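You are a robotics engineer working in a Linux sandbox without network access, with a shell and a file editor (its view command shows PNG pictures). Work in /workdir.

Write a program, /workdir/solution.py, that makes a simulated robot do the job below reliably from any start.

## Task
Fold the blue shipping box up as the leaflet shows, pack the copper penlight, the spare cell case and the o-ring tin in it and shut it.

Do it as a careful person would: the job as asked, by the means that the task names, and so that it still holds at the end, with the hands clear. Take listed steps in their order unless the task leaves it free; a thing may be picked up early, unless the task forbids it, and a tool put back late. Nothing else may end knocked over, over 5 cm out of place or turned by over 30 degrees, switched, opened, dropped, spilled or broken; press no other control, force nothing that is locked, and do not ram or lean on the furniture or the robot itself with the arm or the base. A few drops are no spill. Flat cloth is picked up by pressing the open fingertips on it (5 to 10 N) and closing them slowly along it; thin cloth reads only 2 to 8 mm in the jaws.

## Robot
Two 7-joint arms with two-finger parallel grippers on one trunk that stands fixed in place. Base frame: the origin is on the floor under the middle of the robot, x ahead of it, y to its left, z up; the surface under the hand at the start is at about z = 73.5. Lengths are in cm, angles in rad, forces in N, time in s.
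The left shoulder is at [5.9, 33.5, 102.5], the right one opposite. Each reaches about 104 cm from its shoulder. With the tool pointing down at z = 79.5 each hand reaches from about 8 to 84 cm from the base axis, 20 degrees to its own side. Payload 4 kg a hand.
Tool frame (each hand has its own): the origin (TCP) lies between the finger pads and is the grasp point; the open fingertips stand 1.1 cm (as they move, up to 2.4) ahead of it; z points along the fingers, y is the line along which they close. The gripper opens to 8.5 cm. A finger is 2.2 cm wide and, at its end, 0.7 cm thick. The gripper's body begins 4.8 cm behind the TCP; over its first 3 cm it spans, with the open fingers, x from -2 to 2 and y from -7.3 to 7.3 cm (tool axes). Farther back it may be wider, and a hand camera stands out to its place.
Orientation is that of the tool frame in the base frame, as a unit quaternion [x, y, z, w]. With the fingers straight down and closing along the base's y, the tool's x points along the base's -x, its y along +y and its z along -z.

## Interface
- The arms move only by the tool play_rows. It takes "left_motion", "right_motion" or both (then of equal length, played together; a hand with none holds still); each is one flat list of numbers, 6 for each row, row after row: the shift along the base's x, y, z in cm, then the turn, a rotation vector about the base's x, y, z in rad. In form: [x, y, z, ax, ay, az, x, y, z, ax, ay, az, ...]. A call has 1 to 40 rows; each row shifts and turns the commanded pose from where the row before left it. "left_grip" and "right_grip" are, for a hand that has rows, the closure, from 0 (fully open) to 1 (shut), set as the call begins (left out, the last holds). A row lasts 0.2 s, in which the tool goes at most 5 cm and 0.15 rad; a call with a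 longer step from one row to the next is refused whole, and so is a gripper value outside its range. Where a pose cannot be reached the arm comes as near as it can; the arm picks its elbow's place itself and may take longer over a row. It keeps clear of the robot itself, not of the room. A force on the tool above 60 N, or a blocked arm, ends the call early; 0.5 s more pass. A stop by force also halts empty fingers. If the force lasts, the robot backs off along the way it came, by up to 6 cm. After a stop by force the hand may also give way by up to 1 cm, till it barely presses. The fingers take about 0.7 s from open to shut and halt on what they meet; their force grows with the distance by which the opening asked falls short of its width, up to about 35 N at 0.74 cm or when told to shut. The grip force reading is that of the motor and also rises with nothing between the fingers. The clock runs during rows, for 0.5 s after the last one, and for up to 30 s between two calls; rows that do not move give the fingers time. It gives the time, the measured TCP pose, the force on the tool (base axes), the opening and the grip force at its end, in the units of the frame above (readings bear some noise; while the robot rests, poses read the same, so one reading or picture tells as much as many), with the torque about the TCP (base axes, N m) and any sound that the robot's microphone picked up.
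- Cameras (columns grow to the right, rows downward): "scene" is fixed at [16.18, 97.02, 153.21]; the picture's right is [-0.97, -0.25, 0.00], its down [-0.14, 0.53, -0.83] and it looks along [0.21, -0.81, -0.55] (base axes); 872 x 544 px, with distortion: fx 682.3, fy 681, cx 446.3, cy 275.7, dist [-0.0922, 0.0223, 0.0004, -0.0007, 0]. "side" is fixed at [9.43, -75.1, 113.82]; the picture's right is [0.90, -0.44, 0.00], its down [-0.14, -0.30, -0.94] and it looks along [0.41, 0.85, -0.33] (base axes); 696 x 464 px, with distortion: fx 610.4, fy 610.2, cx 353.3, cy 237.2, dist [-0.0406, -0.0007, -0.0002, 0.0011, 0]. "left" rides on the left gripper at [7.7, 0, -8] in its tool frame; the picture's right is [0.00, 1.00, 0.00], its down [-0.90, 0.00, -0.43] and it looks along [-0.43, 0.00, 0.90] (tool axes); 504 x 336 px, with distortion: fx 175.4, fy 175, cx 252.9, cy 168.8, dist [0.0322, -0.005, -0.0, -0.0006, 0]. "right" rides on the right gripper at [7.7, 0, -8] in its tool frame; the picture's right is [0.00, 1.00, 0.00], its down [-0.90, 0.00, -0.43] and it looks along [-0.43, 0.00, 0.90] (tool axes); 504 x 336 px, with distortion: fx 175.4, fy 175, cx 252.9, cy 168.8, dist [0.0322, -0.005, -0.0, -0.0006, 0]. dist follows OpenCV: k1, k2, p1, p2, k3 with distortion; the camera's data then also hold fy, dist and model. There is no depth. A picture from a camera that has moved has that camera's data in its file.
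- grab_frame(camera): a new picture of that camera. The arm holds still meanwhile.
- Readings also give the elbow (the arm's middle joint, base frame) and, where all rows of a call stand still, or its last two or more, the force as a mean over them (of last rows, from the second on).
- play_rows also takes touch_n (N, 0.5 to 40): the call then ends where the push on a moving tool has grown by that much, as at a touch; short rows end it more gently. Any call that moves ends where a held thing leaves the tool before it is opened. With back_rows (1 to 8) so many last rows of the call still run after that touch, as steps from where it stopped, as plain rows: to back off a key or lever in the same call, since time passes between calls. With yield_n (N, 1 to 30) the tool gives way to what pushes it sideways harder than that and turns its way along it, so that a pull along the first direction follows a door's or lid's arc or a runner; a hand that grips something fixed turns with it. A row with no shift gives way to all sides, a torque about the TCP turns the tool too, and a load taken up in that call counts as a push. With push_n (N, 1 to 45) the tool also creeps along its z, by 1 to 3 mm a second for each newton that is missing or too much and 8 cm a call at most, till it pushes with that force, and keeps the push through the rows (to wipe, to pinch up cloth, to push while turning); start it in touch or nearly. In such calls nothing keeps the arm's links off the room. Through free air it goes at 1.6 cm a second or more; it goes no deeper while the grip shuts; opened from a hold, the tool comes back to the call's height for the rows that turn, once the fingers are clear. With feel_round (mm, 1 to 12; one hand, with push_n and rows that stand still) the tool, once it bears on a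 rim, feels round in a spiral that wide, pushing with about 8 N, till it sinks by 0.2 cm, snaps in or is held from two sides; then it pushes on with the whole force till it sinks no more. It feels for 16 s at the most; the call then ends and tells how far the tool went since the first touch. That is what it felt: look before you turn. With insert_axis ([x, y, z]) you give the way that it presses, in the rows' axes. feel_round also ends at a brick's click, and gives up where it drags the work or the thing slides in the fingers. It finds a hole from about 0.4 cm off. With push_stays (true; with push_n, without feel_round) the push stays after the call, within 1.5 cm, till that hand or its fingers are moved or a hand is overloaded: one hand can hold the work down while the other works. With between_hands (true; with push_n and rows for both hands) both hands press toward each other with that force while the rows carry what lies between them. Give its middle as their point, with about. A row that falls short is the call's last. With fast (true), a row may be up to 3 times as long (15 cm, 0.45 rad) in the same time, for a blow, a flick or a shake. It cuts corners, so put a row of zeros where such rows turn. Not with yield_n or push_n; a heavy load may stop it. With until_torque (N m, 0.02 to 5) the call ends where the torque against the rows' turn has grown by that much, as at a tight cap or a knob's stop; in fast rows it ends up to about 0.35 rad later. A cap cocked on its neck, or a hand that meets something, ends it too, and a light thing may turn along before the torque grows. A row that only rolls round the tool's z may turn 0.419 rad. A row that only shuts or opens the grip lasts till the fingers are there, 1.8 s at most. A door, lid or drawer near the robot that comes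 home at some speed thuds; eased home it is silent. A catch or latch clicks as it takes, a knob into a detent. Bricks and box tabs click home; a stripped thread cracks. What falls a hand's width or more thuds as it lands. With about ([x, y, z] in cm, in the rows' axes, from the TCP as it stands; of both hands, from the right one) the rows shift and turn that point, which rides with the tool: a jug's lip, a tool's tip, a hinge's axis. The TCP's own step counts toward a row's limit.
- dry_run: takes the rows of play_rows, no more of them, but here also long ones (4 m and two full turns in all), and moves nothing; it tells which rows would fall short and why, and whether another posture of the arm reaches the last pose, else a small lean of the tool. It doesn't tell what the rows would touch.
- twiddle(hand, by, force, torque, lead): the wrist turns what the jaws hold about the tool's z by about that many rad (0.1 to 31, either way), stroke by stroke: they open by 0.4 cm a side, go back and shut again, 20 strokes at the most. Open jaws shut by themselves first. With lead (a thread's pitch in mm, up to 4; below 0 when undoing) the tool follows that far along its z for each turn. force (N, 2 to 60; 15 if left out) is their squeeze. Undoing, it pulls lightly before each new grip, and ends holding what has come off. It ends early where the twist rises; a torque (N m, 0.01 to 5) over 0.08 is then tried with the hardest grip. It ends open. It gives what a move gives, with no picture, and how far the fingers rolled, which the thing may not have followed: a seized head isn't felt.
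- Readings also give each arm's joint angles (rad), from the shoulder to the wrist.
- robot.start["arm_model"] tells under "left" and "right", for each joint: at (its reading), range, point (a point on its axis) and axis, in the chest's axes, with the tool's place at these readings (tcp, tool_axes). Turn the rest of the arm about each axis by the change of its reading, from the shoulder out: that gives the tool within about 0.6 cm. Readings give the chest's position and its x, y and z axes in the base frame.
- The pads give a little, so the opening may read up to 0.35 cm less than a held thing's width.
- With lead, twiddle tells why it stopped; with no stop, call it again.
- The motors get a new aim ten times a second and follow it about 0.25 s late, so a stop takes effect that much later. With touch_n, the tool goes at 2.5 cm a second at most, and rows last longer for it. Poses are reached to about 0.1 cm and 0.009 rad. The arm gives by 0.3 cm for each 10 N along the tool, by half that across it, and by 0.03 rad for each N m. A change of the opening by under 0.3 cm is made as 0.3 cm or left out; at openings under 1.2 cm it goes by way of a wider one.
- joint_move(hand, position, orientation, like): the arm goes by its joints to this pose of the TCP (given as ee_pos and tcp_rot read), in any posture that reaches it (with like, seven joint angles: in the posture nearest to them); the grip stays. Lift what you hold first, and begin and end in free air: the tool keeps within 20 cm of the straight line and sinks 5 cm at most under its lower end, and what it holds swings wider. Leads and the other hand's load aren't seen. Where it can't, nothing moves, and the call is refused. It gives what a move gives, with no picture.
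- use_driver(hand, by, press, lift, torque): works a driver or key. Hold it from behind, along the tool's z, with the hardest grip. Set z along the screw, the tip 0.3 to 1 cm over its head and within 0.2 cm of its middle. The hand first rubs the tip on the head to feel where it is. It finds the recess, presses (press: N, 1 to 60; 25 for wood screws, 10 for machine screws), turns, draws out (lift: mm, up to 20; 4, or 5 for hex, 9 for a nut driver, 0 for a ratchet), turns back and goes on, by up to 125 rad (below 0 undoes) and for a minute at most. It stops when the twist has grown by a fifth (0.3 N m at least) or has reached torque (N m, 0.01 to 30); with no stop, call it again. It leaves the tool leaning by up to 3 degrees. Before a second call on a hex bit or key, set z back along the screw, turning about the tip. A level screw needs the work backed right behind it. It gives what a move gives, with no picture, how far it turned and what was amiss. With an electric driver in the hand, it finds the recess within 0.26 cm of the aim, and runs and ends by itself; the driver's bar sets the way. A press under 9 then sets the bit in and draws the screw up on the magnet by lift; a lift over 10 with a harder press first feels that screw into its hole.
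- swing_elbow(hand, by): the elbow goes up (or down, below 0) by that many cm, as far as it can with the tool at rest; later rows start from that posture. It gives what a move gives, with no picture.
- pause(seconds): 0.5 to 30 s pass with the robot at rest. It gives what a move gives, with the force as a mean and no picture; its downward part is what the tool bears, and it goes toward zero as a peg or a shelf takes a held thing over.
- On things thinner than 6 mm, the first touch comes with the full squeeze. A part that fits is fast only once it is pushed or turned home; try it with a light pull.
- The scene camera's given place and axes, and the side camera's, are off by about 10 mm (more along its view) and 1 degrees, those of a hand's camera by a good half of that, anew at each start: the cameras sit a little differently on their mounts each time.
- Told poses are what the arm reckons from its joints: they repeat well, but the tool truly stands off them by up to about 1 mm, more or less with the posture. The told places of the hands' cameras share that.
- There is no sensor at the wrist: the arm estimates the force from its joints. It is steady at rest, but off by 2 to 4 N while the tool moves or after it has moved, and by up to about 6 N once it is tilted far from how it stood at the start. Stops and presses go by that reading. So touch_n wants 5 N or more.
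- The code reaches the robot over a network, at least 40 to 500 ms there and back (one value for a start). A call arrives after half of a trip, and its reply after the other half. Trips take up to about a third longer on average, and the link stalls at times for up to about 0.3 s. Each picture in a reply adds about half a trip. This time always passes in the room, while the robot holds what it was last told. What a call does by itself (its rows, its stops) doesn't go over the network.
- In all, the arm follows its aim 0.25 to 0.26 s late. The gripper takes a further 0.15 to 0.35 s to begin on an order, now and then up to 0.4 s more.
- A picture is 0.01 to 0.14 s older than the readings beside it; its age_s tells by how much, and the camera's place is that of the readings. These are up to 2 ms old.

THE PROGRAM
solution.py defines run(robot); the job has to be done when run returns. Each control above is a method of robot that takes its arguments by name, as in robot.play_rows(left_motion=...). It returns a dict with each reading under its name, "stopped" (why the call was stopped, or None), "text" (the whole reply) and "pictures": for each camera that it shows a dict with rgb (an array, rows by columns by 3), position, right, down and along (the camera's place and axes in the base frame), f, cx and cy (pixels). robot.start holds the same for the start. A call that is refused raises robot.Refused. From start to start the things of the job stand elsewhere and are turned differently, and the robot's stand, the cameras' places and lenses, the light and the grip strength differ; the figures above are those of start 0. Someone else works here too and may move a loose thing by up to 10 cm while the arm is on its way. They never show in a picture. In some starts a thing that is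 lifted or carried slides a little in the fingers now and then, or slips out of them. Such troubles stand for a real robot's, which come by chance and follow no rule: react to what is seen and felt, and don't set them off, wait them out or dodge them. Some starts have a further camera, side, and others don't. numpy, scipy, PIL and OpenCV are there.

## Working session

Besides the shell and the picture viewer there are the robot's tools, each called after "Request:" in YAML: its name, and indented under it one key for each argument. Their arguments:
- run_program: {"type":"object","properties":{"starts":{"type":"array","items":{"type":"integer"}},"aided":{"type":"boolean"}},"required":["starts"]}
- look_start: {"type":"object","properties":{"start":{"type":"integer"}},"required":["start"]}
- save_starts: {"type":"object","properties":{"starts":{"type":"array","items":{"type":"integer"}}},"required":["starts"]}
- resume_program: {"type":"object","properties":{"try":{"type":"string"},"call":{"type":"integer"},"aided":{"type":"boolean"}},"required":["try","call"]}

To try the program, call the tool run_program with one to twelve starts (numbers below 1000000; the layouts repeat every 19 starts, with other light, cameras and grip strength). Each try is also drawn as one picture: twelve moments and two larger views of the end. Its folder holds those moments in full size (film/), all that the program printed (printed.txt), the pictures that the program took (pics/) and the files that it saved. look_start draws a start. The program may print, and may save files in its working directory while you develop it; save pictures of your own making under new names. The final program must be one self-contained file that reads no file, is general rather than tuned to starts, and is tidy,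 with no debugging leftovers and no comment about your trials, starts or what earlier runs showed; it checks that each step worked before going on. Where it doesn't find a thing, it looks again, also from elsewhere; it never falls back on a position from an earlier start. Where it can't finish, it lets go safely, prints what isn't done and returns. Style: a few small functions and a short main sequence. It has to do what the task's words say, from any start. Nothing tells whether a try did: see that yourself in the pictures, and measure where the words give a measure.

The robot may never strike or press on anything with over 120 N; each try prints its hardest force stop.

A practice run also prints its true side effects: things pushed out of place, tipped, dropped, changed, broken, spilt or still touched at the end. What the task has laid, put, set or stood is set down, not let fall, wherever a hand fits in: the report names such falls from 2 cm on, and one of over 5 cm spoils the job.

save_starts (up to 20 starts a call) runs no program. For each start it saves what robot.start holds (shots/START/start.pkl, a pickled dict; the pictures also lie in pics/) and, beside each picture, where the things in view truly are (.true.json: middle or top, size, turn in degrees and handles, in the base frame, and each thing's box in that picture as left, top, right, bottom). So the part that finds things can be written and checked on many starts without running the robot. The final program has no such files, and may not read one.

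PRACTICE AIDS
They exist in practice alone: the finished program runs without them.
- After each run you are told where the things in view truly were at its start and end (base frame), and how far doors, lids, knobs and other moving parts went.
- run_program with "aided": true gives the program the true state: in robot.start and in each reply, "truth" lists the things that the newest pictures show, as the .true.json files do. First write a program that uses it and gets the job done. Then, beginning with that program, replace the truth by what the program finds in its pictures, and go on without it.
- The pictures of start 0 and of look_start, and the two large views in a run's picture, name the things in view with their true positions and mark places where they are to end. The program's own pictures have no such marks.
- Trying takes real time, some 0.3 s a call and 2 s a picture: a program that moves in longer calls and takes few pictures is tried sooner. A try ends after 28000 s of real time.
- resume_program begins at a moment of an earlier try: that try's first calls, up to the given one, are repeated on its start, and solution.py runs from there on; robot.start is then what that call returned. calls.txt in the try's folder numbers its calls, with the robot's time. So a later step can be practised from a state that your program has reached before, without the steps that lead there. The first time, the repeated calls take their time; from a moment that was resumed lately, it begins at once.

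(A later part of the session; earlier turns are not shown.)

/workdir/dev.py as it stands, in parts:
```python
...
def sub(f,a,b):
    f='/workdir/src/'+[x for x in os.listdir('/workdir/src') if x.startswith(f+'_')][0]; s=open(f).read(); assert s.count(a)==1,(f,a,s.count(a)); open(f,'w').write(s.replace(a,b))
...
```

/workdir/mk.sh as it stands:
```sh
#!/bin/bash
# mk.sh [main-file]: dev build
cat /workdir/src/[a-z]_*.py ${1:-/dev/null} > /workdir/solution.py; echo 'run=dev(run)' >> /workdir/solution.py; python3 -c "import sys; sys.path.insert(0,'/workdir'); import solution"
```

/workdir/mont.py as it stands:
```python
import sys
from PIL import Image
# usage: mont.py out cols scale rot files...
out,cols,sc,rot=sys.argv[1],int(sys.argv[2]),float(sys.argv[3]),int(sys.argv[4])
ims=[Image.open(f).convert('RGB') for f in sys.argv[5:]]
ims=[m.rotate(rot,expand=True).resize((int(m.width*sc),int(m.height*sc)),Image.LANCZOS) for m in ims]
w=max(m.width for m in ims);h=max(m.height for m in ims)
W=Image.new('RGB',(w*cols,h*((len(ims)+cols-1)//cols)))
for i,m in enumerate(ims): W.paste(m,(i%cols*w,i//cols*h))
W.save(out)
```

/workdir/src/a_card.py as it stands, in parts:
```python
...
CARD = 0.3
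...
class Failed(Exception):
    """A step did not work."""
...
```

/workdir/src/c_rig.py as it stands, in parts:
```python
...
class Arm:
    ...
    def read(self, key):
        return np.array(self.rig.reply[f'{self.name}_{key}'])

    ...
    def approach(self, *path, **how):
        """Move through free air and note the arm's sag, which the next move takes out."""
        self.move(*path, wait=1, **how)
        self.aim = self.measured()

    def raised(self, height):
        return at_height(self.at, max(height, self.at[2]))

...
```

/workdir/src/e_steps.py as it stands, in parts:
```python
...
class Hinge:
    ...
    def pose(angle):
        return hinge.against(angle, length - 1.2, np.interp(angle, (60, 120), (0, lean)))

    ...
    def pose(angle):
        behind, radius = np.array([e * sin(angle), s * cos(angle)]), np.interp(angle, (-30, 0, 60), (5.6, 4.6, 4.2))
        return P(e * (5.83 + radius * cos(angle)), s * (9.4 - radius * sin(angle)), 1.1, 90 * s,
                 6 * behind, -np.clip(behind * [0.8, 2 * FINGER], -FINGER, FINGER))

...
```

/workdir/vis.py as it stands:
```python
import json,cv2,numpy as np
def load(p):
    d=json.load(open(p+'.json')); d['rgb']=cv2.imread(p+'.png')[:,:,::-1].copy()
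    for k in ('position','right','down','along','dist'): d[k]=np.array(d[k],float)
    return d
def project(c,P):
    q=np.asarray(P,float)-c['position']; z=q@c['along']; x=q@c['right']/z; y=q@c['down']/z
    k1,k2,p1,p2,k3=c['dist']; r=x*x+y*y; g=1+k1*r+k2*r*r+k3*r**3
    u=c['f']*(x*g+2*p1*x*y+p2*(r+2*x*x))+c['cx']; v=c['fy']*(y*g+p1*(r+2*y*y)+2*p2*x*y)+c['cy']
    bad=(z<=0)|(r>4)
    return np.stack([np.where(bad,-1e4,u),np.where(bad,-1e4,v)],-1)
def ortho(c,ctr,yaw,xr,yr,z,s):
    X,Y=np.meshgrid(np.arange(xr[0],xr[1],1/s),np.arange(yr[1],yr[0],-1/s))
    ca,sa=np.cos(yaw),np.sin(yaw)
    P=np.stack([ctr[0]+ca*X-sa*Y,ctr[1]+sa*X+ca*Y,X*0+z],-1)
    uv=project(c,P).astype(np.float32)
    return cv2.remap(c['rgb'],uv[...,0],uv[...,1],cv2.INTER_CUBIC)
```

```bash
cd /workdir; python3 mont.py /tmp/m.png 2 1 0 $(ls runs/084_start56/pics/*.png | tail -4 | sed -n '1p;4p'); sed -n '/^def steady/,/^# ------.*packing/p' src/e_steps.py; sed -n '/^def stand_back/,/^def make_room/p' src/e_steps.py
```

```text
def steady(rig, start):
    """Hold the tray by the top of its front wall."""
    begin(rig, rig.back, start, Hinge(-5.6, 0, 180).at(0, 5.2, 25), 1)


def lid_point(folds, distance, outside=0):
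    """The x and z at a distance beyond the last of the folds of back wall, lid and flap, and outside the card."""
    slopes = np.cumsum(folds)
    lengths = [*(4.8, 11.32)[:len(folds) - 1], distance]
    return (6.15 + lengths @ cos(slopes) + outside * sin(slopes[-1]),
            CARD / 2 + lengths @ sin(slopes) - outside * cos(slopes[-1]))


def on_lid(folds, distance, lean):
    """Touching the outer face of the lid or its flap."""
    return Hinge(0, 0, 0).at(*lid_point(folds, distance, CARD / 2), lean)


def lid_folds(rig):
    return np.array([rig.angles[name] for name in ('back', 'lid', 'flap')])


RISE = ((3, 3, 50), (12, 8, 48), (28, 10, 44), (46, 12, 42), (65, 14, 42), (85, 16, 42), (90, 30, 42), (90, 45, 42))


def raise_back_wall(rig):
    """Lift the flap's edge and swing the lid up by it till the back wall is upright."""
    arm, flap = rig.back, Hinge(22.27, 0, 0)
    crease(rig, arm, pressing(14, 0, 180, (-20, 0)), flap, 4.05, 75, 0)
    steady(rig, flap.at(4.6, 1.1, 20))
    rise = [on_lid(folds, 2.6, np.interp(sum(folds), (120, 175), (20, 0))) for folds in RISE]
    arm.move(flap.at(2.7, 1.1, 20), *rise, step=1.2, wait=15)
    arm.move(*rise[:2:-1], on_lid((36, 8, 30), 2.6, 20), step=2)


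def fold_wing(rig, s):
    """Hold the open lid by its flap and sweep a wing round, nearly flat against the lid."""
    def pose(angle):
        radius = 3.2 / cos(min(angle, 0))
        x, z = lid_point(folds[:2], 7.9, -radius * sin(angle))
        lean, edge = np.interp(angle, (40, 90), (0, -40)), np.interp(angle, (40, 170), (-0.7, 0.7))
        return P(x, s * (8.68 + radius * cos(angle)), z, 90 * s, (lean, 5 * s), (edge, -s * FINGER))

    arm, holder, folds = rig.front, rig.back, lid_folds(rig)
    x, z = lid_point(folds, 0.7)
    grip = P(x, 4.5 * s, z, -90 * s, (-6, -28 * s))
    arm.set_fingers(0)
    holder.set_fingers(5)
    rig.hover({holder: grip, arm: P(*arm.at[:3], 90 * s)}, 23)
    check_place(rig, holder)
    holder.approach(at_height(grip, z + 4.5))
    holder.move(grip)
    holder.move(width=CARD, grip=1, wait=4)
    try:
        arm.approach(pose(-35) + P(-10, 0, 9, 0), at_height(pose(-35), 18), pose(-35))
        arm.move(*map(pose, np.linspace(0, 168, 9)), step=0.8, wait=15)
        arm.move(*map(pose, (140, 110, 80, 60)), step=1.2)
    finally:
        holder.move(width=5, wait=4)


def fold_flap(rig):
    """Set a fingertip on the flap's edge and push it round towards the lid's own crease, so that the lid stays up."""
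    def pose(folds):
        (x, z), slope = lid_point(folds, 2.95), min(sum(folds), 180)
        return P(x + FINGER * cos(slope) + 0.25, 0, z + FINGER * sin(slope), 0)

    rest = lid_folds(rig)
    path = [pose((rest[0] - 6, rest[1] + 8, angle)) for angle in np.linspace(rest[2] + 12, 132, 8)]
    steady(rig, pose(rest) + P(0, 0, 1.2, 0))
    rig.back.move(pose(rest) - P(0, 0, 0.4, 0), *path, step=0.5, wait=15)
    rig.back.move(*path[:1:-1], step=1)


# ---------------------------------------------------------------- packing and shutting
def stand_back(rig):
    """Lift both hands to where their cameras overlook the card."""
    rig.move({arm: [arm.raised(21), rig.above(rig.middle() + [0, 15 * arm.side], 20, arm.at[3])] for arm in rig.arms})


def locate(rig, views, folds):
    """Fit the card's pose and the angles of some folds; tells whether its outline was met."""
    rigid = LOCKED_WALL if rig.locked() else {}
    rig.angles.update(rigid)
    names = [name for name in rig.angles if name not in rigid and (name != 'lid' or name in folds)]
    start = [*rig.pose, *map(rig.angles.get, names)]
    values, met = fit_outline(views, lambda v: rig.card(v[:3], zip(names, v[3:])), start, [3, 3, 9] + [5] * len(names))
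    if met > 0.7:
        rig.set_frame(values[:3])
        rig.angles.update((name, angle) for name, angle in zip(names, values[3:]) if name in (*folds, 'flap'))
    return met > 0.7


def inspect(rig, expected):
    """Stand back and measure the card, trying all angles for the folds that were expected to change."""
    def match(**trial):
        card = rig.card(**trial)
        return sum(view.match(card) for view in views)

    def merit(angles):
        return match(changes=zip(expected, angles)) - np.abs(np.subtract(angles, [*expected.values()])).sum() / 3

    def measure():
        rig.angles.update(zip(expected, max(product(*(range(0, top + 21, 6) for top in expected.values())), key=merit)))
        return locate(rig, views, expected)

    for again in range(3):
        stand_back(rig)
        if again or 'lid' in rig.angles | expected:
            rig.hover({arm: P(*arm.at[:3], rig.ahead()) for arm in rig.arms}, 26 + 2 * again)
        views = observe(rig)
        before = rig.pose
        if measure() and (np.allclose(rig.pose, before, atol=[1, 1, 4]) or measure()):
            return
        rig.angles.update(expected)
        rig.set_frame(fmin(lambda pose: -match(pose=pose), rig.pose, xtol=0.2, ftol=50, disp=False,
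                           initial_simplex=rig.pose + np.eye(4, 3) * [5, 5, 15]))
    raise Failed('the box does not look as it should')


def make_room(rig, arm, spot):
```

View /tmp/m.png

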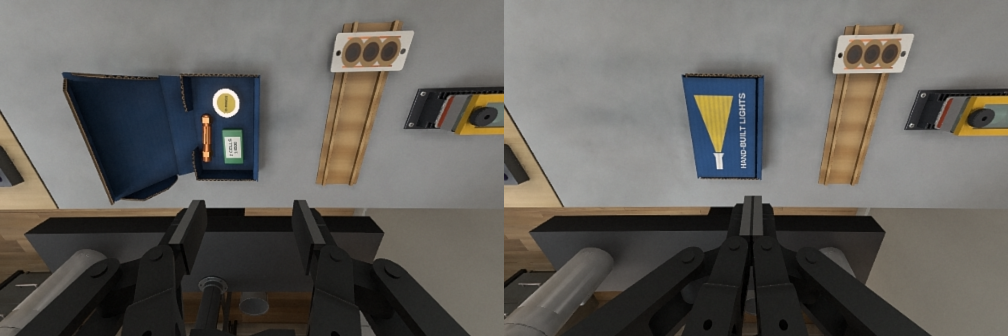

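```bash
cd /workdir && grep -h "slide_card\|fold_wing" runs/0[5-8]*/log.txt | grep -o " w0\.[1-9]" | sort | uniq -c; python3 - <<'E'
from dev import sub
sub('e',"arm.raised(21)","arm.raised(20)")
sub('e',"np.allclose(rig.pose, before, atol=[1, 1, 4])","all(np.abs(rig.pose - before) < (1, 1, 4))")
sub('e',"""    try:
        arm.approach(pose(-35)""","""    try:
        if holder.read('width') < CARD / 3:
            raise Failed('the flap was missed')
        arm.approach(pose(-35)""")
E
printf 'TRIES[0]=3\n' > m.py; ./mk.sh m.py
```

```text
     62  w0.3
```

Request:
run_program:
  starts: [238,231,244]
  aided: true

```text
start 238: the program ran to its end; ended at 873 s after 338 calls; force stops 0; side effects: none; picture: runs/085_start238/film.png
truly, at the start (base frame, cm): blue shipping box middle [54.1, -3.6, 73.6], turned -117.0 degrees; copper penlight middle [71.9, 15.4, 74.5], turned 86.0 degrees; blue shipping box inside top [54.3, -3.6, 73.8], turned -117.0 degrees; spare cell case middle [59.8, -27.7, 74.4], turned 5.0 degrees; o-ring tin middle [44.6, -29.4, 74.4], turned 175.0 degrees; blue shipping box left front ear middle [51.7, 10.7, 73.6], turned to -0.0 degrees (shut 90.0, open 0.0); blue shipping box left side middle [59.4, 6.7, 73.6], turned to 0.0 degrees (shut 90.0, open 0.0); blue shipping box front wall middle [46.5, 0.4, 73.6], turned to -0.0 degrees (shut 90.0, open 0.0); blue shipping box wall top middle [44.1, 1.6, 73.6], turned to -0.0 degrees (shut 90.0, open 0.0); blue shipping box inner wall middle [41.7, 2.9, 73.6], turned to -0.0 degrees (shut 90.0, open 0.0); pack cell middle [47.6, 30.8, 77.1], turned -90.0 degrees; yellow fuse middle [60.5, 29.5, 75.6], turned -90.0 degrees; pack cell middle [43.4, 30.8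, 77.1], turned -90.0 degrees; blue shipping box left back ear middle [67.0, 2.8, 73.6], turned to 0.0 degrees (shut 90.0, open 0.0); blue shipping box right back ear middle [56.4, -17.7, 73.6], turned to 0.0 degrees (shut 90.0, open 0.0); blue shipping box right side middle [48.8, -13.8, 73.6], turned to 0.0 degrees (shut 90.0, open 0.0)
truly, at the end (base frame, cm): blue shipping box middle [51.3, 4.8, 73.6], turned 180.0 degrees; copper penlight middle [49.9, 1.0, 74.8], turned -86.0 degrees; blue shipping box inside top [51.3, 4.6, 73.8], turned 180.0 degrees; spare cell case middle [47.9, 6.1, 74.7], turned -89.0 degrees; o-ring tin middle [56.2, 5.1, 74.7], turned 130.0 degrees; blue shipping box wall top middle [51.3, 10.6, 78.5], turned to 88.4 degrees (shut 90.0, open 0.0); blue shipping box lid middle [51.3, 4.1, 78.3], turned to 94.1 degrees (shut 90.0, open 0.0); blue shipping box lid flap middle [51.3, 9.8, 76.2], turned to 85.6 degrees (shut 90.0, open 0.0); blue shipping box inner wall middle [51.3, 10.2, 76.1], turned to 90.8 degrees (shut 90.0, open 0.0); blue shipping box front wall middle [51.3, 10.9, 76.1], turned to 89.4 degrees (shut 90.0, open 0.0); blue shipping box right front ear middle [45.1, 10.6, 76.1], turned to 89.6 degrees (shut 90.0, open 0.0); blue shipping box left front ear middle [57.6, 10.6, 76.1], turned to 89.6 degrees (shut 90.0, open 0.0); blue shipping box right lid wing middle [42.7, 4.3, 76.5], turned to 92.4 degrees (shut 90.0, open 0.0); blue shipping box left lid wing middle [59.9, 4.3, 76.5], turned to 92.1 degrees (shut 90.0, open 0.0); blue shipping box right side middle [42.1, 4.8, 76.1], turned to 89.6 degrees (shut 90.0, open 0.0); blue shipping box left side middle [60.5, 4.7, 76.1], turned to 89.6 degrees (shut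 90.0, open 0.0)
truly, parts that move: blue shipping box left front ear turns from 90 (shut) to 0 (open) degrees: -0 at the start, -13.5 to 158.2 on the way, 89.6 at the end; blue shipping box left side turns from 90 (shut) to 0 (open) degrees: 0 at the start, 0 to 141 on the way, 89.6 at the end; blue shipping box front wall turns from 90 (shut) to 0 (open) degrees: -0 at the start, -0 to 91.8 on the way, 89.4 at the end; blue shipping box wall top turns from 90 (shut) to 0 (open) degrees: -0 at the start, -0 to 91 on the way, 88.4 at the end; blue shipping box inner wall turns from 90 (shut) to 0 (open) degrees: -0 at the start, -0.1 to 135.4 on the way, 90.8 at the end; blue shipping box left back ear turns from 90 (shut) to 0 (open) degrees: 0 at the start, -13.5 to 159.5 on the way, 90 at the end; blue shipping box right back ear turns from 90 (shut) to 0 (open) degrees: 0 at the start, -18.3 to 156.5 on the way, 85.5 at the end; blue shipping box right side turns from 90 (shut) to 0 (open) degrees: 0 at the start, 0 to 142.6 on the way, 89.6 at the end

start 231: the program ran to its end; ended at 873 s after 351 calls; force stops 0; side effects: none; picture: runs/085_start231/film.png
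truly, at the start (base frame, cm): blue shipping box middle [46.7, -9.8, 73.6], turned 77.0 degrees; copper penlight middle [43.6, 12.9, 74.5], turned -69.0 degrees; blue shipping box inside top [46.5, -9.7, 73.8], turned 77.0 degrees; spare cell case middle [52.5, -34.3, 74.4], turned -34.0 degrees; o-ring tin middle [29.0, -25.6, 74.4], turned -114.0 degrees; blue shipping box right side middle [49.3, 1.5, 73.6], turned to 0.0 degrees (shut 90.0, open 0.0); blue shipping box right back ear middle [41.0, 3.4, 73.6], turned to 0.0 degrees (shut 90.0, open 0.0); burnt board middle [50.5, -46.5, 74.9], turned -90.0 degrees; blue shipping box back wall middle [38.3, -7.9, 73.6], turned to -0.0 degrees (shut 90.0, open 0.0); blue shipping box right front ear middle [57.8, -0.5, 73.6], turned to -0.0 degrees (shut 90.0, open 0.0); blue shipping box right lid wing middle [32.6, 4.2, 73.6], turned to 0.0 degrees (shut 90.0, open 0.0); blue shipping box left front ear middle [52.6, -23.0, 73.6], turned to -0.0 degrees (shut 90.0, open 0.0); ribbed parts rest middle [40.0, -46.5, 74.1], turned -90.0 degrees; blue shipping box front wall middle [55.1, -11.7, 73.6], turned to -0.0 degrees (shut 90.0, open 0.0); blue shipping box lid middle [30.5, -6.1, 73.6], turned to -0.0 degrees (shut 90.0, open 0.0); blue shipping box wall top middle [57.7, -12.3, 73.6], turned to -0.0 degrees (shut 90.0, open 0.0)
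truly, at the end (base frame, cm): blue shipping box middle [41.0, -21.6, 73.6], turned 0.0 degrees; copper penlight middle [39.3, -18.0, 74.8], turned -96.0 degrees; blue shipping box inside top [41.0, -21.5, 73.8], turned 0.0 degrees; spare cell case middle [37.7, -22.9, 74.7], turned -89.0 degrees; o-ring tin middle [45.9, -22.0, 74.7], turned -113.0 degrees; blue shipping box wall top middle [41.0, -27.5, 78.5], turned to 87.9 degrees (shut 90.0, open 0.0); blue shipping box lid middle [41.0, -20.9, 78.1], turned to 95.4 degrees (shut 90.0, open 0.0); blue shipping box inner wall middle [41.0, -27.1, 76.1], turned to 91.3 degrees (shut 90.0, open 0.0); blue shipping box front wall middle [41.0, -27.8, 76.1], turned to 89.4 degrees (shut 90.0, open 0.0); blue shipping box lid flap middle [41.0, -26.6, 75.9], turned to 84.2 degrees (shut 90.0, open 0.0); blue shipping box left front ear middle [34.8, -27.5, 76.1], turned to 89.6 degrees (shut 90.0, open 0.0); blue shipping box right front ear middle [47.3, -27.5, 76.1], turned to 89.6 degrees (shut 90.0, open 0.0); blue shipping box left lid wing middle [32.5, -21.1, 76.4], turned to 95.1 degrees (shut 90.0, open 0.0); blue shipping box right lid wing middle [49.6, -21.1, 76.4], turned to 94.7 degrees (shut 90.0, open 0.0); blue shipping box left side middle [31.9, -21.6, 76.1], turned to 89.9 degrees (shut 90.0, open 0.0); blue shipping box right side middle [50.2, -21.6, 76.1], turned to 89.9 degrees (shut 90.0, open 0.0)
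truly, parts that move: blue shipping box right side turns from 90 (shut) to 0 (open) degrees: 0 at the start, 0 to 142.6 on the way, 89.9 at the end; blue shipping box right back ear turns from 90 (shut) to 0 (open) degrees: 0 at the start, -18.1 to 158.1 on the way, 86 at the end; blue shipping box back wall turns from 90 (shut) to 0 (open) degrees: -0 at the start, -0.5 to 90.6 on the way, 87.6 at the end; blue shipping box right front ear turns from 90 (shut) to 0 (open) degrees: -0 at the start, -18.1 to 158.3 on the way, 89.6 at the end; blue shipping box right lid wing turns from 90 (shut) to 0 (open) degrees: 0 at the start, 0 to 169.3 on the way, 94.7 at the end; blue shipping box left front ear turns from 90 (shut) to 0 (open) degrees: -0 at the start, -18 to 158.5 on the way, 89.6 at the end; blue shipping box front wall turns from 90 (shut) to 0 (open) degrees: -0 at the start, -0.1 to 91.6 on the way, 89.4 at the end; blue shipping box lid turns from 90 (shut) to 0 (open) degrees: -0 at the start, -0.2 to 95.4 on the way, 95.4 at the end

start 244: the program ran to its end; ended at 857 s after 350 calls; force stops 0; side effects: none; picture: runs/085_start244/film.png
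truly, at the start (base frame, cm): blue shipping box middle [46.3, -13.0, 73.6], turned -88.0 degrees; copper penlight middle [58.1, 13.2, 74.5], turned 47.0 degrees; blue shipping box inside top [46.5, -13.0, 73.8], turned -88.0 degrees; spare cell case middle [56.7, -32.1, 74.4], turned 148.0 degrees; o-ring tin middle [28.9, -30.0, 74.4], turned 0.0 degrees; blue shipping box left side middle [45.9, -1.4, 73.6], turned to 0.0 degrees (shut 90.0, open 0.0); burnt board middle [55.5, -46.5, 74.9], turned -90.0 degrees; blue shipping box left back ear middle [54.5, -1.2, 73.6], turned to 0.0 degrees (shut 90.0, open 0.0); blue shipping box left front ear middle [37.2, -1.7, 73.6], turned to -0.0 degrees (shut 90.0, open 0.0); ribbed parts rest middle [45.0, -46.5, 74.1], turned -90.0 degrees; blue shipping box right side middle [46.7, -24.5, 73.6], turned to 0.0 degrees (shut 90.0, open 0.0); blue shipping box right back ear middle [55.2, -24.2, 73.6], turned to 0.0 degrees (shut 90.0, open 0.0); lamp thumb nut middle [46.5, -60.0, 82.3], turned -90.0 degrees; yellow fuse middle [50.5, 24.5, 75.6], turned -90.0 degrees; pack cell middle [37.6, 25.8, 77.1], turned -90.0 degrees; blue shipping box right front ear middle [38.0, -24.8, 73.6], turned to -0.0 degrees (shut 90.0, open 0.0)
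truly, at the end (base frame, cm): blue shipping box middle [41.9, -22.0, 73.6], turned 0.0 degrees; copper penlight middle [39.7, -18.3, 74.8], turned 89.0 degrees; blue shipping box inside top [41.9, -21.8, 73.8], turned 0.0 degrees; spare cell case middle [38.8, -23.2, 74.7], turned 90.0 degrees; o-ring tin middle [46.8, -22.4, 74.7], turned -30.0 degrees; blue shipping box wall top middle [41.9, -27.9, 78.5], turned to 88.6 degrees (shut 90.0, open 0.0); blue shipping box lid middle [41.9, -21.3, 78.3], turned to 94.1 degrees (shut 90.0, open 0.0); blue shipping box lid flap middle [41.9, -27.0, 76.2], turned to 85.6 degrees (shut 90.0, open 0.0); blue shipping box inner wall middle [41.9, -27.5, 76.1], turned to 90.6 degrees (shut 90.0, open 0.0); blue shipping box front wall middle [41.9, -28.2, 76.1], turned to 89.4 degrees (shut 90.0, open 0.0); blue shipping box left front ear middle [35.7, -27.8, 76.1], turned to 89.6 degrees (shut 90.0, open 0.0); blue shipping box right front ear middle [48.1, -27.9, 76.1], turned to 89.6 degrees (shut 90.0, open 0.0); blue shipping box left lid wing middle [33.3, -21.5, 76.5], turned to 93.8 degrees (shut 90.0, open 0.0); blue shipping box right lid wing middle [50.5, -21.6, 76.5], turned to 92.5 degrees (shut 90.0, open 0.0); blue shipping box left side middle [32.8, -22.0, 76.1], turned to 89.6 degrees (shut 90.0, open 0.0); blue shipping box right side middle [51.1, -22.0, 76.1], turned to 89.6 degrees (shut 90.0, open 0.0)
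truly, parts that move: blue shipping box left side turns from 90 (shut) to 0 (open) degrees: 0 at the start, 0 to 143.8 on the way, 89.6 at the end; blue shipping box left back ear turns from 90 (shut) to 0 (open) degrees: 0 at the start, -21.6 to 158.3 on the way, 86.1 at the end; blue shipping box left front ear turns from 90 (shut) to 0 (open) degrees: -0 at the start, -21.6 to 158 on the way, 89.6 at the end; blue shipping box right side turns from 90 (shut) to 0 (open) degrees: 0 at the start, 0 to 143.2 on the way, 89.6 at the end; blue shipping box right back ear turns from 90 (shut) to 0 (open) degrees: 0 at the start, -19.9 to 159.4 on the way, 90 at the end; blue shipping box right front ear turns from 90 (shut) to 0 (open) degrees: -0 at the start, -19.9 to 159 on the way, 89.6 at the end; blue shipping box right lid wing turns from 90 (shut) to 0 (open) degrees: 0 at the start, 0 to 164.5 on the way, 92.5 at the end; blue shipping box front wall turns from 90 (shut) to 0 (open) degrees: -0 at the start, -0 to 92 on the way, 89.4 at the end
```

```bash
cd /workdir && for d in runs/085_*; do echo "#### $d"; grep 'PRINT\|END\|Traceback' $d/log.txt; sed -n '/== step 9/,/== step 13/p' $d/log.txt | grep 'err\|!!\|W=1[0-9][0-9]\|FLAP=1[0-9][0-9]\|tilt\| J ' | sed 's/ w0.0//g' | cut -c1-150; done
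```

```text
#### runs/085_start231
   err 0.12,0.01 -0.2 BW 42/-0 LID 25/20 FLAP 38/38
[227] 587s fold_wing f:12.13,5.57,10.91 F -1,4,3 e28 J -0.63,0.77,-1.07,2.44,0.63,0.00,2.31 | box -0.2,0.0 -1 nW=168
[228] 590s fold_wing f:10.20,10.24,11.73 F 0,-0,2 e12 J -0.21,0.36,-1.00,2.36,0.44,0.36,2.04 | box -0.4,0.3 -1 nW=95
   err 0.09,-0.03 -0.2 BW 41/44 nW 97/95
[242] 632s fold_wing f:12.36,-5.55,10.76 F -0,-0,5 e27 | box -0.1,-0.2 1 BW=44 fW=169
   err 0.10,0.02 0.3 BW 41/44 fW 95/95
[256] 677s fold_flap b:10.90,0.06,12.44 F -1,1,5 e10 (oth -1,-1,24) | LID=29 FLAP=125
   err 0.10,0.01 -0.6 BW 35/44 FLAP 69/70
#### runs/085_start238
   err 0.05,0.23 0.5 BW 48/-0 LID 18/21 FLAP 40/37
[210] 568s fold_wing f:12.07,5.56,11.25 F -0,3,-1 e26 | box -0.2,0.1 -1 BW=44 nW=164
   err 0.09,0.10 0.1 BW 45/44 nW 95/92
[225] 615s fold_wing f:12.59,-5.61,10.86 F 0,-1,-1 e27 | fW=163
   err 0.14,-0.00 -0.5 BW 43/42 fW 95/92
[239] 661s fold_flap (oth -1,2,19) b:11.62,0.05,12.46 F 1,-1,4 e10 | LID=33 FLAP=122
   err 0.12,-0.00 -0.4 BW 39/42 FLAP 72/69
#### runs/085_start244
   err 0.17,0.00 0.3 BW 42/-0 LID 24/21 FLAP 38/38
[209] 552s fold_wing f:12.19,5.56,10.93 F -7,2,4 e29 J -0.65,0.79,-1.08,2.41,0.59,0.04,2.36 | box -0.2,0.2 -1 nW=166
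   err 0.14,0.08 -0.3 BW 41/43 nW 96/94
[224] 598s fold_wing f:12.47,-5.60,10.78 F -5,-3,6 e26 | BW=42 fW=164
   err 0.19,0.10 -0.1 BW 40/43 fW 93/92
[238] 643s fold_flap b:11.11,0.03,12.30 F -1,-2,1 e10 (oth -6,-1,27) | LID=31 FLAP=124
   err 0.14,-0.02 -0.0 BW 34/43 FLAP 70/70
```

```bash
cd /workdir && cat src/[a-y]_*.py > solution.py && python3 -c "import solution" && wc -l solution.py && grep -n "truth\|open(" solution.py; cp solution.py keep/v086.py; cp -r src keep/src086; ls src keep
```

```text
1188 solution.py
keep:
src078
src086
v061.py
v069.py
v073.py
v078.py
v086.py

src:
a_card.py
b_view.py
c_rig.py
d_find.py
e_steps.py
z_dev.py
```

```bash
cd /workdir && sed -n 1,520p solution.py
```

```text
"""Fold a flat mailer box, pack three things in it and shut it.

Lengths are in cm and angles in degrees. The work frame lies on the table under the
middle of the box's floor: x points to the lid, y to the robot's side of the box, z up.
"""
import re
from collections import namedtuple
from contextlib import suppress
from functools import partial
from itertools import product

import cv2
import numpy as np
from scipy import ndimage
from scipy.optimize import fmin, least_squares
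from scipy.spatial.transform import Rotation

TABLE = 73.5
CARD = 0.3
FINGER = 1.1
HAND = 33
REACH = 25.5, 70.5
GRIP_HEIGHT = 0.6
CARRY_HEIGHT = 6.8
SHIFT = 5
NEAR, FAR = 1, -1
LOCKED_WALL = {'front': 89.5, 'top': 89.5, 'inner': 89.5}


class Failed(Exception):
    """A step did not work."""


def cos(angle):
    return np.cos(np.radians(angle))


def sin(angle):
    return np.sin(np.radians(angle))


def wrap(angle, span=360):
    return (angle + span / 2) % span - span / 2


def unit(vector):
    return vector / np.linalg.norm(vector)


def turn(vector):
    return Rotation.from_rotvec(vector, degrees=True).as_matrix()


def axes(heading, mirror=1):
    return turn([0, 0, heading]) * [1, mirror, 1]


# ---------------------------------------------------------------- the card

def panel(parent, hinge, outward, corners):
    """A panel's parent, its hinge and points round its rim on the flat blank."""
    ring = np.array(corners + corners[:1], float)
    rim = np.vstack([np.linspace(a, b, int(np.linalg.norm(b - a) / 0.5) + 1, endpoint=False)
                     for a, b in zip(ring, ring[1:])])
    points = np.vstack([np.c_[rim, np.full(len(rim), z)] for z in (0, CARD)])
    return parent, np.array([*hinge, CARD / 2]), np.array([outward[1], -outward[0], 0]), points


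def make_panels():
    def both(*half):
        return [*half, *[(x, -y) for x, y in reversed(half)]]

    panels = {
        'floor': panel(None, (0, 0), (1, 0), both((-6.15, 9.15), (6.15, 9.15))),
        'front': panel('floor', (-6.15, 0), (-1, 0), both((-6.15, 9.2), (-10.95, 9.2))),
        'top': panel('front', (-10.95, 0), (-1, 0), both((-10.95, 8.85), (-11.61, 8.85))),
        'inner': panel('top', (-11.61, 0), (-1, 0), both((-11.61, 8.85), (-16.33, 8.65))),
        'back': panel('floor', (6.15, 0), (1, 0), both((6.15, 9.2), (10.95, 9.2))),
        'lid': panel('back', (10.95, 0), (1, 0), both((10.95, 8.7), (22.27, 8.7))),
        'flap': panel('lid', (22.27, 0), (1, 0), both((22.27, 8.2), (26.27, 7.1)))}
    for s in (NEAR, FAR):
        def half(*corners):
            return [(x, s * y) for x, y in corners]

        panels['side', s] = panel('floor', (0, s * 9.15), (0, s), half((-5.83, 9.15), (-5.83, 14), (5.83, 14), (5.83, 9.15)))
        panels['tab', s] = panel('inner', (-16.33, 0), (-1, 0), half((-16.3, 3.3), (-16.6, 3.3), (-16.6, 6.8), (-16.3, 6.8)))
        panels['wing', s] = panel('lid', (0, s * 8.68), (0, s), half(
            (11.6, 8.68), (12.2, 10.1), (13.3, 11.3), (14.6, 12.15), (16.1, 12.7), (19.9, 12.7), (21.5, 8.68)))
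        for e, end in ((-1, 11.7), (1, 11.25)):
            panels['ear', s, e] = panel(('side', s), (e * 5.83, 0), (e, 0), half(
                (e * 5.83, 9.4), (e * 5.83, 13.8), (e * (end - 2), 13.8), (e * end, 12.8), (e * end, 9.4)))
    return panels


PANELS = make_panels()


def standing(panels):
    return [points for points in panels if points[:, 2].max() > TABLE + 1]


def card_points(pose, angles, mirror=1):
    """The rim points of each panel in the base frame; pose is x, y and heading."""
    frames, out = {None: (axes(pose[2], mirror), np.array([*pose[:2], TABLE]))}, []
    for name, (parent, hinge, axis, points) in PANELS.items():
        R, t = frames[parent]
        folded = R @ turn(axis * angles.get(name, 0))
        frames[name] = folded, t + (R - folded) @ hinge
        out.append(points @ folded.T + frames[name][1])
    return out


# ---------------------------------------------------------------- pictures

FINE = 3


class View:
    """A picture with its camera; mount is that camera's shared correction (shift, turn)."""

    def __init__(self, picture, mount, hands=()):
        self.data, self.mount = picture, mount
        self.axes = np.array([picture[key] for key in ('right', 'down', 'along')])
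        rgb = picture['rgb'].astype(np.float32)
        grey = rgb[(np.ptp(rgb, axis=2) < 0.22 * rgb.max(2)) & (rgb.min(2) > 60) & (rgb.max(2) < 250)]
        cast = np.median(grey / grey[:, 1:2], axis=0) if len(grey) > 500 else 1
        self.rgb = rgb / cast
        self.blue, self.known, self.distance = self.segment()
        self.known &= self.draw((finger, 1) for finger in hands) == 0

    def segment(self):
        """Where the card is, where no finger hides it, and the signed distance to its edge."""
        r, g, b = cv2.split(cv2.GaussianBlur(self.rgb, (0, 0), 0.8))
        core = cv2.erode(((b > 1.45 * r + 3) & (g > 1.15 * r)).astype(np.float32), np.ones((3, 3)))
        weight = cv2.GaussianBlur(core, (0, 0), 2)
        level = cv2.GaussianBlur(core * (b - r), (0, 0), 2) / (weight + 1e-6)
        share = np.where(weight > 0.01, (b - r) / (level + 1e-6), 0)
        fine = cv2.resize(np.maximum(share, core * 0.6), None, fx=FINE, fy=FINE) > 0.5
        inside, outside = (cv2.distanceTransform(m.astype(np.uint8), cv2.DIST_L2, 5) for m in (fine, ~fine))
        distance = cv2.GaussianBlur(np.where(fine, 0.5 - inside, outside - 0.5), (0, 0), 1.5) / FINE
        shade = np.median(g[core > 0]) if core.sum() > 2000 else 0.5 * np.median(g)
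        dark = (g < 0.8 * shade) & (np.maximum(g, b) < 1.35 * r + 3) & (r < 1.7 * b + 3)
        dark = cv2.dilate(cv2.erode(dark.astype(np.uint8), np.ones((4, 4))), np.ones((11, 11)))
        return fine[1::FINE, 1::FINE], dark == 0, distance

    def project(self, points):
        q = ((points - self.data['position']) @ self.axes.T - self.mount[:3]) @ turn(self.mount[3:])
        x, y = np.moveaxis(q[..., :2] / np.maximum(q[..., 2:], 0.2), -1, 0)
        k1, k2, p1, p2, k3 = self.data.get('dist', np.zeros(5))
        r = np.minimum(x * x + y * y, 3.2)
        gain = 1 + r * (k1 + r * (k2 + r * k3)) + np.clip(2 * (p1 * y + p2 * x), -0.01, 0.01)
        return np.stack([self.data['f'] * (x * gain + p2 * r) + self.data['cx'],
                         self.data.get('fy', self.data['f']) * (y * gain + p1 * r) + self.data['cy']], -1)

    def draw(self, layers, scale=1):
        """A mask painted with convex bodies, each with its value."""
        mask = np.zeros(np.multiply(self.blue.shape, scale), np.uint8)
        for points, value in layers:
            pixels = ((self.project(points) + 0.5) * scale - 0.5) * 8
            cv2.fillConvexPoly(mask, cv2.convexHull(pixels.round().astype(np.int32)), value, shift=3)
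        return mask

    def slant(self, spot):
        """How far off a place on the table lies, in heights of the camera."""
        x, y, z = self.data['position']
        return np.hypot(x - spot[0], y - spot[1]) / (z - TABLE)

    def depth(self, points):
        return np.square(points - self.data['position']).sum(1).mean()

    def facing(self, points):
        """Which of a panel's points belong to the face that is turned to the camera."""
        under, top = map(self.depth, np.split(points, 2))
        return np.repeat([under < top, under >= top], len(points) // 2)

    def faces(self, panels, scale=1):
        """Where the card should look blue: on its faces, but not on its cut edges."""
        panels = sorted(panels, key=self.depth, reverse=True)
        layers = [(points[self.facing(points)], 1) for points in panels]
        for points in standing(panels):
            layers += [(points, 0), (points[self.facing(points)], 1)]
        return self.draw(layers, scale)

    def outline(self, panels):
        """Which of the panels' points lie in sight on the outline of the blue."""
        pixels = self.project(np.vstack(panels))
        solid = cv2.morphologyEx(self.faces(panels, FINE), cv2.MORPH_OPEN, disc(5))
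        solid = cv2.morphologyEx(solid, cv2.MORPH_CLOSE, disc(8))
        rim = sample(cv2.morphologyEx(solid, cv2.MORPH_GRADIENT, disc(2)), pixels, FINE) > 0.5
        return rim & np.concatenate(list(map(self.facing, panels))) & (sample(self.known[3:-3, 3:-3], pixels - 3) > 0.9)

    def misses(self, points):
        return sample(self.distance, self.project(points), FINE, 'nearest')

    def match(self, panels):
        """How many more blue pixels than other pixels the panels' faces cover."""
        covered = self.blue[(self.faces(panels, FINE)[1::FINE, 1::FINE] > 0) & self.known]
        return 2 * np.count_nonzero(covered) - covered.size


def disc(radius):
    return cv2.getStructuringElement(cv2.MORPH_ELLIPSE, (2 * radius + 1,) * 2)


def sample(image, pixels, scale=1, mode='constant'):
    where = np.moveaxis((pixels[..., ::-1] + 0.5) * scale - 0.5, -1, 0)
    return ndimage.map_coordinates(image, where, float, order=1, mode=mode)


def fit_outline(views, shape, start, spread):
    """Fit shape(values) to the card's edge in the views; gives the values and the share of edge met."""
    values = start = np.array(start, float)
    for reach in (8, 3, 1, 0.7):
        chosen = [view.outline(shape(values)) for view in views]

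        def misses(trial):
            points = np.vstack(shape(trial))
            return np.concatenate([view.misses(points[c]) for view, c in zip(views, chosen)])

        values = least_squares(lambda v: np.r_[reach * np.arctan(misses(v) / reach), (v - start) / spread], values,
                               x_scale=spread, ftol=1e-4, max_nfev=15).x
    met = np.abs(misses(values)) < 1.5
    return values, met.sum() / max(met.size, 40)


# ---------------------------------------------------------------- the arms

def tip(width):
    """How far the fingertips stand ahead of the TCP."""
    return np.sqrt(5.75 ** 2 - (width / 2 - 0.57) ** 2) - 3.3


def P(x, y, z, camera, lean=(0, 0), edge=(0, 0)):
    """A fingertip pose: its place, the hand camera's bearing, the hand's lean along x and y,
    and which point of the fingertips, from their middle, is at that place."""
    return np.array([x, y, z, camera, *lean, *edge], float)


def at_height(pose, z):
    return np.r_[pose[:2], z, pose[3:]]


class Arm:
    def __init__(self, rig, name):
        self.rig, self.name = rig, name
        self.side = 1 if name == 'left' else -1
        self.shoulder = np.array([5.9, 33.5 * self.side, 102.5])
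        self.width, self.order, self.mount = self.read('width'), {}, np.zeros(6)
        self.aim, self.at = self.measured(), None

    def read(self, key):
        return np.array(self.rig.reply[f'{self.name}_{key}'])

    def measured(self):
        return self.read('ee_pos'), Rotation.from_quat(self.read('tcp_rot'))

    def force(self):
        return self.read('wrist_force') @ self.rig.axes

    def reaches(self, spots):
        """Whether the upright hand can work at places given in the base frame."""
        distance = np.linalg.norm(np.asarray(spots)[..., :2] - self.shoulder[:2], axis=-1)
        return (distance > REACH[0]) & (distance < REACH[1] - 2)

    def elbow_out(self):
        """How far the elbow stands outside the upright plane through shoulder and hand."""
        return (self.read('elbow') - self.shoulder) @ unit(np.cross([0, 0, self.side], self.aim[0] - self.shoulder))

    def middle(self):
        """The camera's bearing with the wrist in the middle of its range."""
        return wrap(self.rig.mirror * (-35 * self.side - self.rig.pose[2]) + 90) - 90

    def to_base(self, pose):
        """The TCP's place and rotation; the hand leans further where that keeps the wrist in reach."""
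        point, frame = self.rig.to_base(pose[:3]), self.rig.axes @ turn([-pose[5], pose[4], 0])
        wrist = point + HAND * frame[:, 2] - self.shoulder
        missing = np.clip(np.linalg.norm(wrist), *REACH) * unit(wrist) - wrist
        frame = turn(np.degrees(np.cross(frame[:, 2], missing) / HAND)) @ frame
        x, z = frame @ [cos(pose[3]), sin(pose[3]), 0], -frame[:, 2]
        return point + frame @ [-pose[6], -pose[7], tip(self.width)], Rotation.from_matrix(np.c_[x, np.cross(z, x), z])

    def to_work(self, place, rotation):
        up = rotation.apply([0, 0, -1]) @ self.rig.axes
        lean = up[:2] / (np.hypot(*up[:2]) + 1e-9) * np.degrees(np.arccos(min(up[2], 1)))
        x, y, _ = turn([lean[1], -lean[0], 0]) @ (rotation.apply([1, 0, 0]) @ self.rig.axes)
        point = self.rig.to_work(place + rotation.apply([0, 0, tip(self.width)]))
        return self.in_range(P(*point, np.degrees(np.arctan2(y, x)), lean))

    def in_range(self, pose):
        return np.r_[pose[:3], self.middle() + wrap(pose[3] - self.middle()), pose[4:]]

    def plan(self, path, step=3.4):
        """TCP poses, one to a row, along a path of fingertip poses."""
        poses = []
        for goal in map(self.in_range, path):
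            for count in range(int(np.linalg.norm((goal - self.at)[:3]) / step) + 2, 300):
                leg = [self.to_base(pose) for pose in np.linspace(self.at, goal, count)]
                shifts, turns = np.linalg.norm(np.reshape(differences(leg), (-1, 2, 3)), axis=2).T
                if shifts.max() < 3.4 and turns.max() < 0.13:
                    break
            poses += leg[1:]
            self.at = goal
        return poses

    def set_fingers(self, width, grip=None):
        """With the next move the fingers go to a width, or squeeze a thing of that width with grip 1."""
        self.width, self.order = width, {f'{self.name}_grip': grip or float(np.clip(1 - width / 8.5, 0, 1))}

    def move(self, *path, width=None, grip=None, **how):
        if width is not None:
            self.set_fingers(width, grip)
        self.rig.move({self: path or [self.at]}, **how)

    def approach(self, *path, **how):
        """Move through free air and note the arm's sag, which the next move takes out."""
        self.move(*path, wait=1, **how)
        self.aim = self.measured()

    def raised(self, height):
        return at_height(self.at, max(height, self.at[2]))

    def fingers(self):
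        """Blocks round the two fingers."""
        (place, rotation), half = self.measured(), self.read('width') / 2
        return [place + rotation.apply([(x, side * (half + y), tip(2 * half) + z) for x in (-1.6, 1.6)
                                        for y in (-0.5, 1.6) for z in (0.4, -4)]) for side in (1, -1)]


def differences(poses):
    return [np.r_[q - p, (b * a.inv()).as_rotvec()] for (p, a), (q, b) in zip(poses, poses[1:])]


class Rig:
    """The robot, the work frame and what is known of the card."""

    def __init__(self, robot):
        self.robot, self.reply, self.heard = robot, robot.start, ''
        self.arms = [Arm(self, 'left'), Arm(self, 'right')]
        self.angles, self.places, self.free, self.wary = {}, {}, None, False

    def set_frame(self, pose, mirror=None):
        self.pose, self.mirror = np.array(pose, float), mirror or self.mirror
        self.axes = axes(pose[2], self.mirror)
        self.back, self.front = self.arms[::self.mirror]
        for arm in self.arms:
            arm.at = arm.to_work(*arm.aim)

    def to_base(self, point):
        return point @ self.axes.T + [*self.pose[:2], TABLE]

    def to_work(self, point):
        return (point - np.array([*self.pose[:2], TABLE])) @ self.axes

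    def above(self, spot, height, camera):
        """An upright pose over a place given in the base frame."""
        return P(*self.to_work(np.r_[spot[:2], 0])[:2], height, camera)

    def ahead(self):
        """The bearing that points away from the robot."""
        return -self.mirror * self.pose[2]

    def locked(self):
        return 'click' in self.heard

    def offset(self):
        """The x of the card's middle, which shifts when the front wall is rolled in."""
        return 4.85 + SHIFT * self.locked()

    def middle(self):
        return self.to_base(np.array([self.offset(), 0, 0]))[:2]

    def other(self, arm):
        return self.arms[arm is self.arms[0]]

    def note(self, reply):
        self.reply = reply
        self.heard += str(reply.get('heard') or '')

    def play(self, plans, **options):
        """Send the arms through their TCP poses; raises Failed where an arm is held up."""
        row, count, moving = 0, max(map(len, plans.values())), list(plans)
        plans = {arm: plans.get(arm, [arm.aim]) for arm in self.arms}
        while row < count:
            motions = {}
            for arm, poses in plans.items():
                poses = [arm.aim] + (poses + poses[-1:] * count)[row:min(row + 40, count)]
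                if arm in moving or poses[-1] is not arm.aim:
                    motions |= {f'{arm.name}_motion': np.ravel(differences(poses)).tolist(), **arm.order}
                    arm.order = {}
                arm.aim = poses[-1]
            self.note(self.robot.play_rows(**motions, **options))
            stopped = self.reply['stopped'] or next((key for key in self.reply if 'out of reach' in key), '')
            row += 40
            if stopped:
                for arm in self.arms:
                    arm.aim = arm.measured()
                if 'left the tool' not in stopped:
                    self.set_frame(self.pose)
                    raise Failed(stopped)
                done = re.search(r'row (\d+)', stopped)
                row = min(row - 41 + int(done[1]) if done else row, count - 1)

    def move(self, paths, step=3.4, wait=0, **options):
        plans = {arm: arm.plan(path, step) for arm, path in paths.items()}
        self.play({arm: poses + poses[-1:] * wait for arm, poses in plans.items()}, **options)

    def card(self, pose=None, changes=()):
        return card_points(self.pose if pose is None else pose, {**self.angles, **dict(changes)}, self.mirror)

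    def place_arm(self, arm, pose):
        """Go to a pose by the joints, into a posture with the elbow out and the wrist free."""
        arm.at = arm.in_range(pose)
        place, rotation = arm.to_base(arm.at)
        roll = np.radians(arm.middle() - arm.at[3]) * arm.side * self.mirror
        with suppress(self.robot.Refused):
            self.note(self.robot.joint_move(hand=arm.name, position=place.tolist(), orientation=rotation.as_quat().tolist(),
                                            like=[-0.2, 0.5, -0.8, 1.45, 0.35, 1.35, float(roll)]))
        for each in self.arms:
            each.aim = each.measured()
        self.set_frame(self.pose)

    def hover(self, goals, height):
        """Bring free hands to a height over their goals. Wrists roll by the joints, as rows would swing the elbows."""
        for arm, goal in goals.items():
            if abs(arm.in_range(goal)[3] - arm.at[3]) > 35 or not 2 < arm.elbow_out() < 22:
                if arm.at[2] < 19:
                    arm.move(arm.raised(20))
                self.place_arm(arm, P(*arm.at[:3], goal[3]))
        self.move({arm: [arm.raised(height), at_height(goal, height)] for arm, goal in goals.items()})

    def look(self, *arms):
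        return [View(self.robot.grab_frame(camera=arm.name)['pictures'][arm.name], arm.mount, arm.fingers())
                for arm in arms or self.arms]


# ---------------------------------------------------------------- finding things

CELL = 0.25
GRID = np.stack(np.meshgrid(np.arange(5, 90, CELL), np.arange(-60, 60, CELL), indexing='ij'), -1)

Thing = namedtuple('Thing', 'name length width hues saturation patch slot')
THINGS = (Thing('copper penlight', 9.4, 2.3, (5, 27), 0.5, (9.4, 2.0, 1.0), (3.25, 2.0)),
          Thing('spare cell case', 7.2, 4.0, (105, 170), 0.28, (7.4, 4.3, 1.4), (-1.1, 3.4)),
          Thing('o-ring tin', 4.9, 4.9, (42, 66), 0.35, (3.7, 3.7, 1.8), (-0.2, -4.9)))


def from_above(view, image, height=0):
    """An image of the view as it lies on the grid, on a level plane at some height."""
    pixels = view.project(np.dstack([GRID, np.full(GRID.shape[:2], TABLE + height)]))
    return cv2.remap(image.astype(np.float32), pixels.astype(np.float32), None, cv2.INTER_LINEAR)


def vote(views, test, height=0):
    """For each grid cell, the share of the views of it in which it passes a test."""
    total = sum(from_above(view, np.dstack([test(view) & view.known, view.known]), height) for view in views)
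    return total[..., 0] / np.maximum(total[..., 1], 1)


def footprint(bodies):
    mask = np.zeros(GRID.shape[:2], np.uint8)
    for points in bodies:
        cells = ((points[:, :2] - GRID[0, 0]) / CELL)[:, ::-1].round().astype(np.int32)
        cv2.fillConvexPoly(mask, cv2.convexHull(cells), 1)
    return mask > 0


def clearance(free):
    return cv2.distanceTransform(free.astype(np.uint8), cv2.DIST_L2, 5) * CELL


def bridged(mask, radius):
    """The mask with its narrow gaps filled."""
    return clearance(clearance(~mask) < radius) >= radius


def contours(mask):
    return cv2.findContours(mask.astype(np.uint8), cv2.RETR_EXTERNAL, cv2.CHAIN_APPROX_NONE)[0]


def thing_points(thing, place):
    """The corners of a thing's outline, or points round it where it is round."""
    ring = np.arange(0, 360, 45)
    corners = np.c_[cos(ring), sin(ring)].round(6 if thing.length == thing.width else 0) * [thing.length / 2, thing.width / 2]
    return corners @ axes(place[2])[:2, :2].T + place[:2]


def plain(view):
    """Pixels of the bare grey table."""
    rgb = cv2.GaussianBlur(view.rgb, (0, 0), 1.2) + 5
    slope = np.hypot(*np.gradient(np.log(rgb.mean(2))))
    return (np.ptp(rgb, axis=2) < 0.14 * rgb.max(2)) & (slope < 0.025)


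def coloured(hues, least, view):
    """Pixels of a colour, with labels and glints amid them filled in."""
    hue, saturation, value = cv2.split(cv2.cvtColor(cv2.GaussianBlur(view.rgb, (0, 0), 0.7), cv2.COLOR_RGB2HSV))
    mask = (hue > hues[0]) & (hue < hues[1]) & (saturation > least) & (value > 30)
    mask = cv2.morphologyEx((mask & view.known).astype(np.uint8), cv2.MORPH_CLOSE, np.ones((5, 5)))
    for contour in contours(mask):
        if cv2.contourArea(contour) < 20000:
            cv2.fillConvexPoly(mask, cv2.convexHull(contour), 1)
    return mask > 0


def find_thing(views, thing, tolerance=0.25):
    """The thing's x, y and bearing from the patch of its colour that is nearest to it in size."""
    warm = vote(views, lambda view: view.rgb[..., 0] > 1.2 * view.rgb[..., 2])
    vivid, pale = (vote(views, partial(coloured, thing.hues, share * thing.saturation), thing.patch[2]) > 0.45
                   for share in (1, 0.6))
    found = []
    for contour in contours(vivid) + contours(pale) + contours(bridged(vivid, 2.6)):
        points = GRID[contour[:, 0, 1], contour[:, 0, 0]].astype(np.float32)
        centre, size, bearing = cv2.minAreaRect(points)
        misfit = np.abs(np.sort(size)[::-1] + CELL - thing.patch[:2]).sum() / sum(thing.patch[:2])
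        if misfit < tolerance:
            ring = np.abs(clearance(~footprint([points])) - 2) < 0.7
            found.append((misfit + warm[ring].mean() / 2, *centre, bearing + 90 * (size[0] < size[1])))
    return np.array(min(found)[1:]) if found and min(found)[0] < 0.35 else None
```

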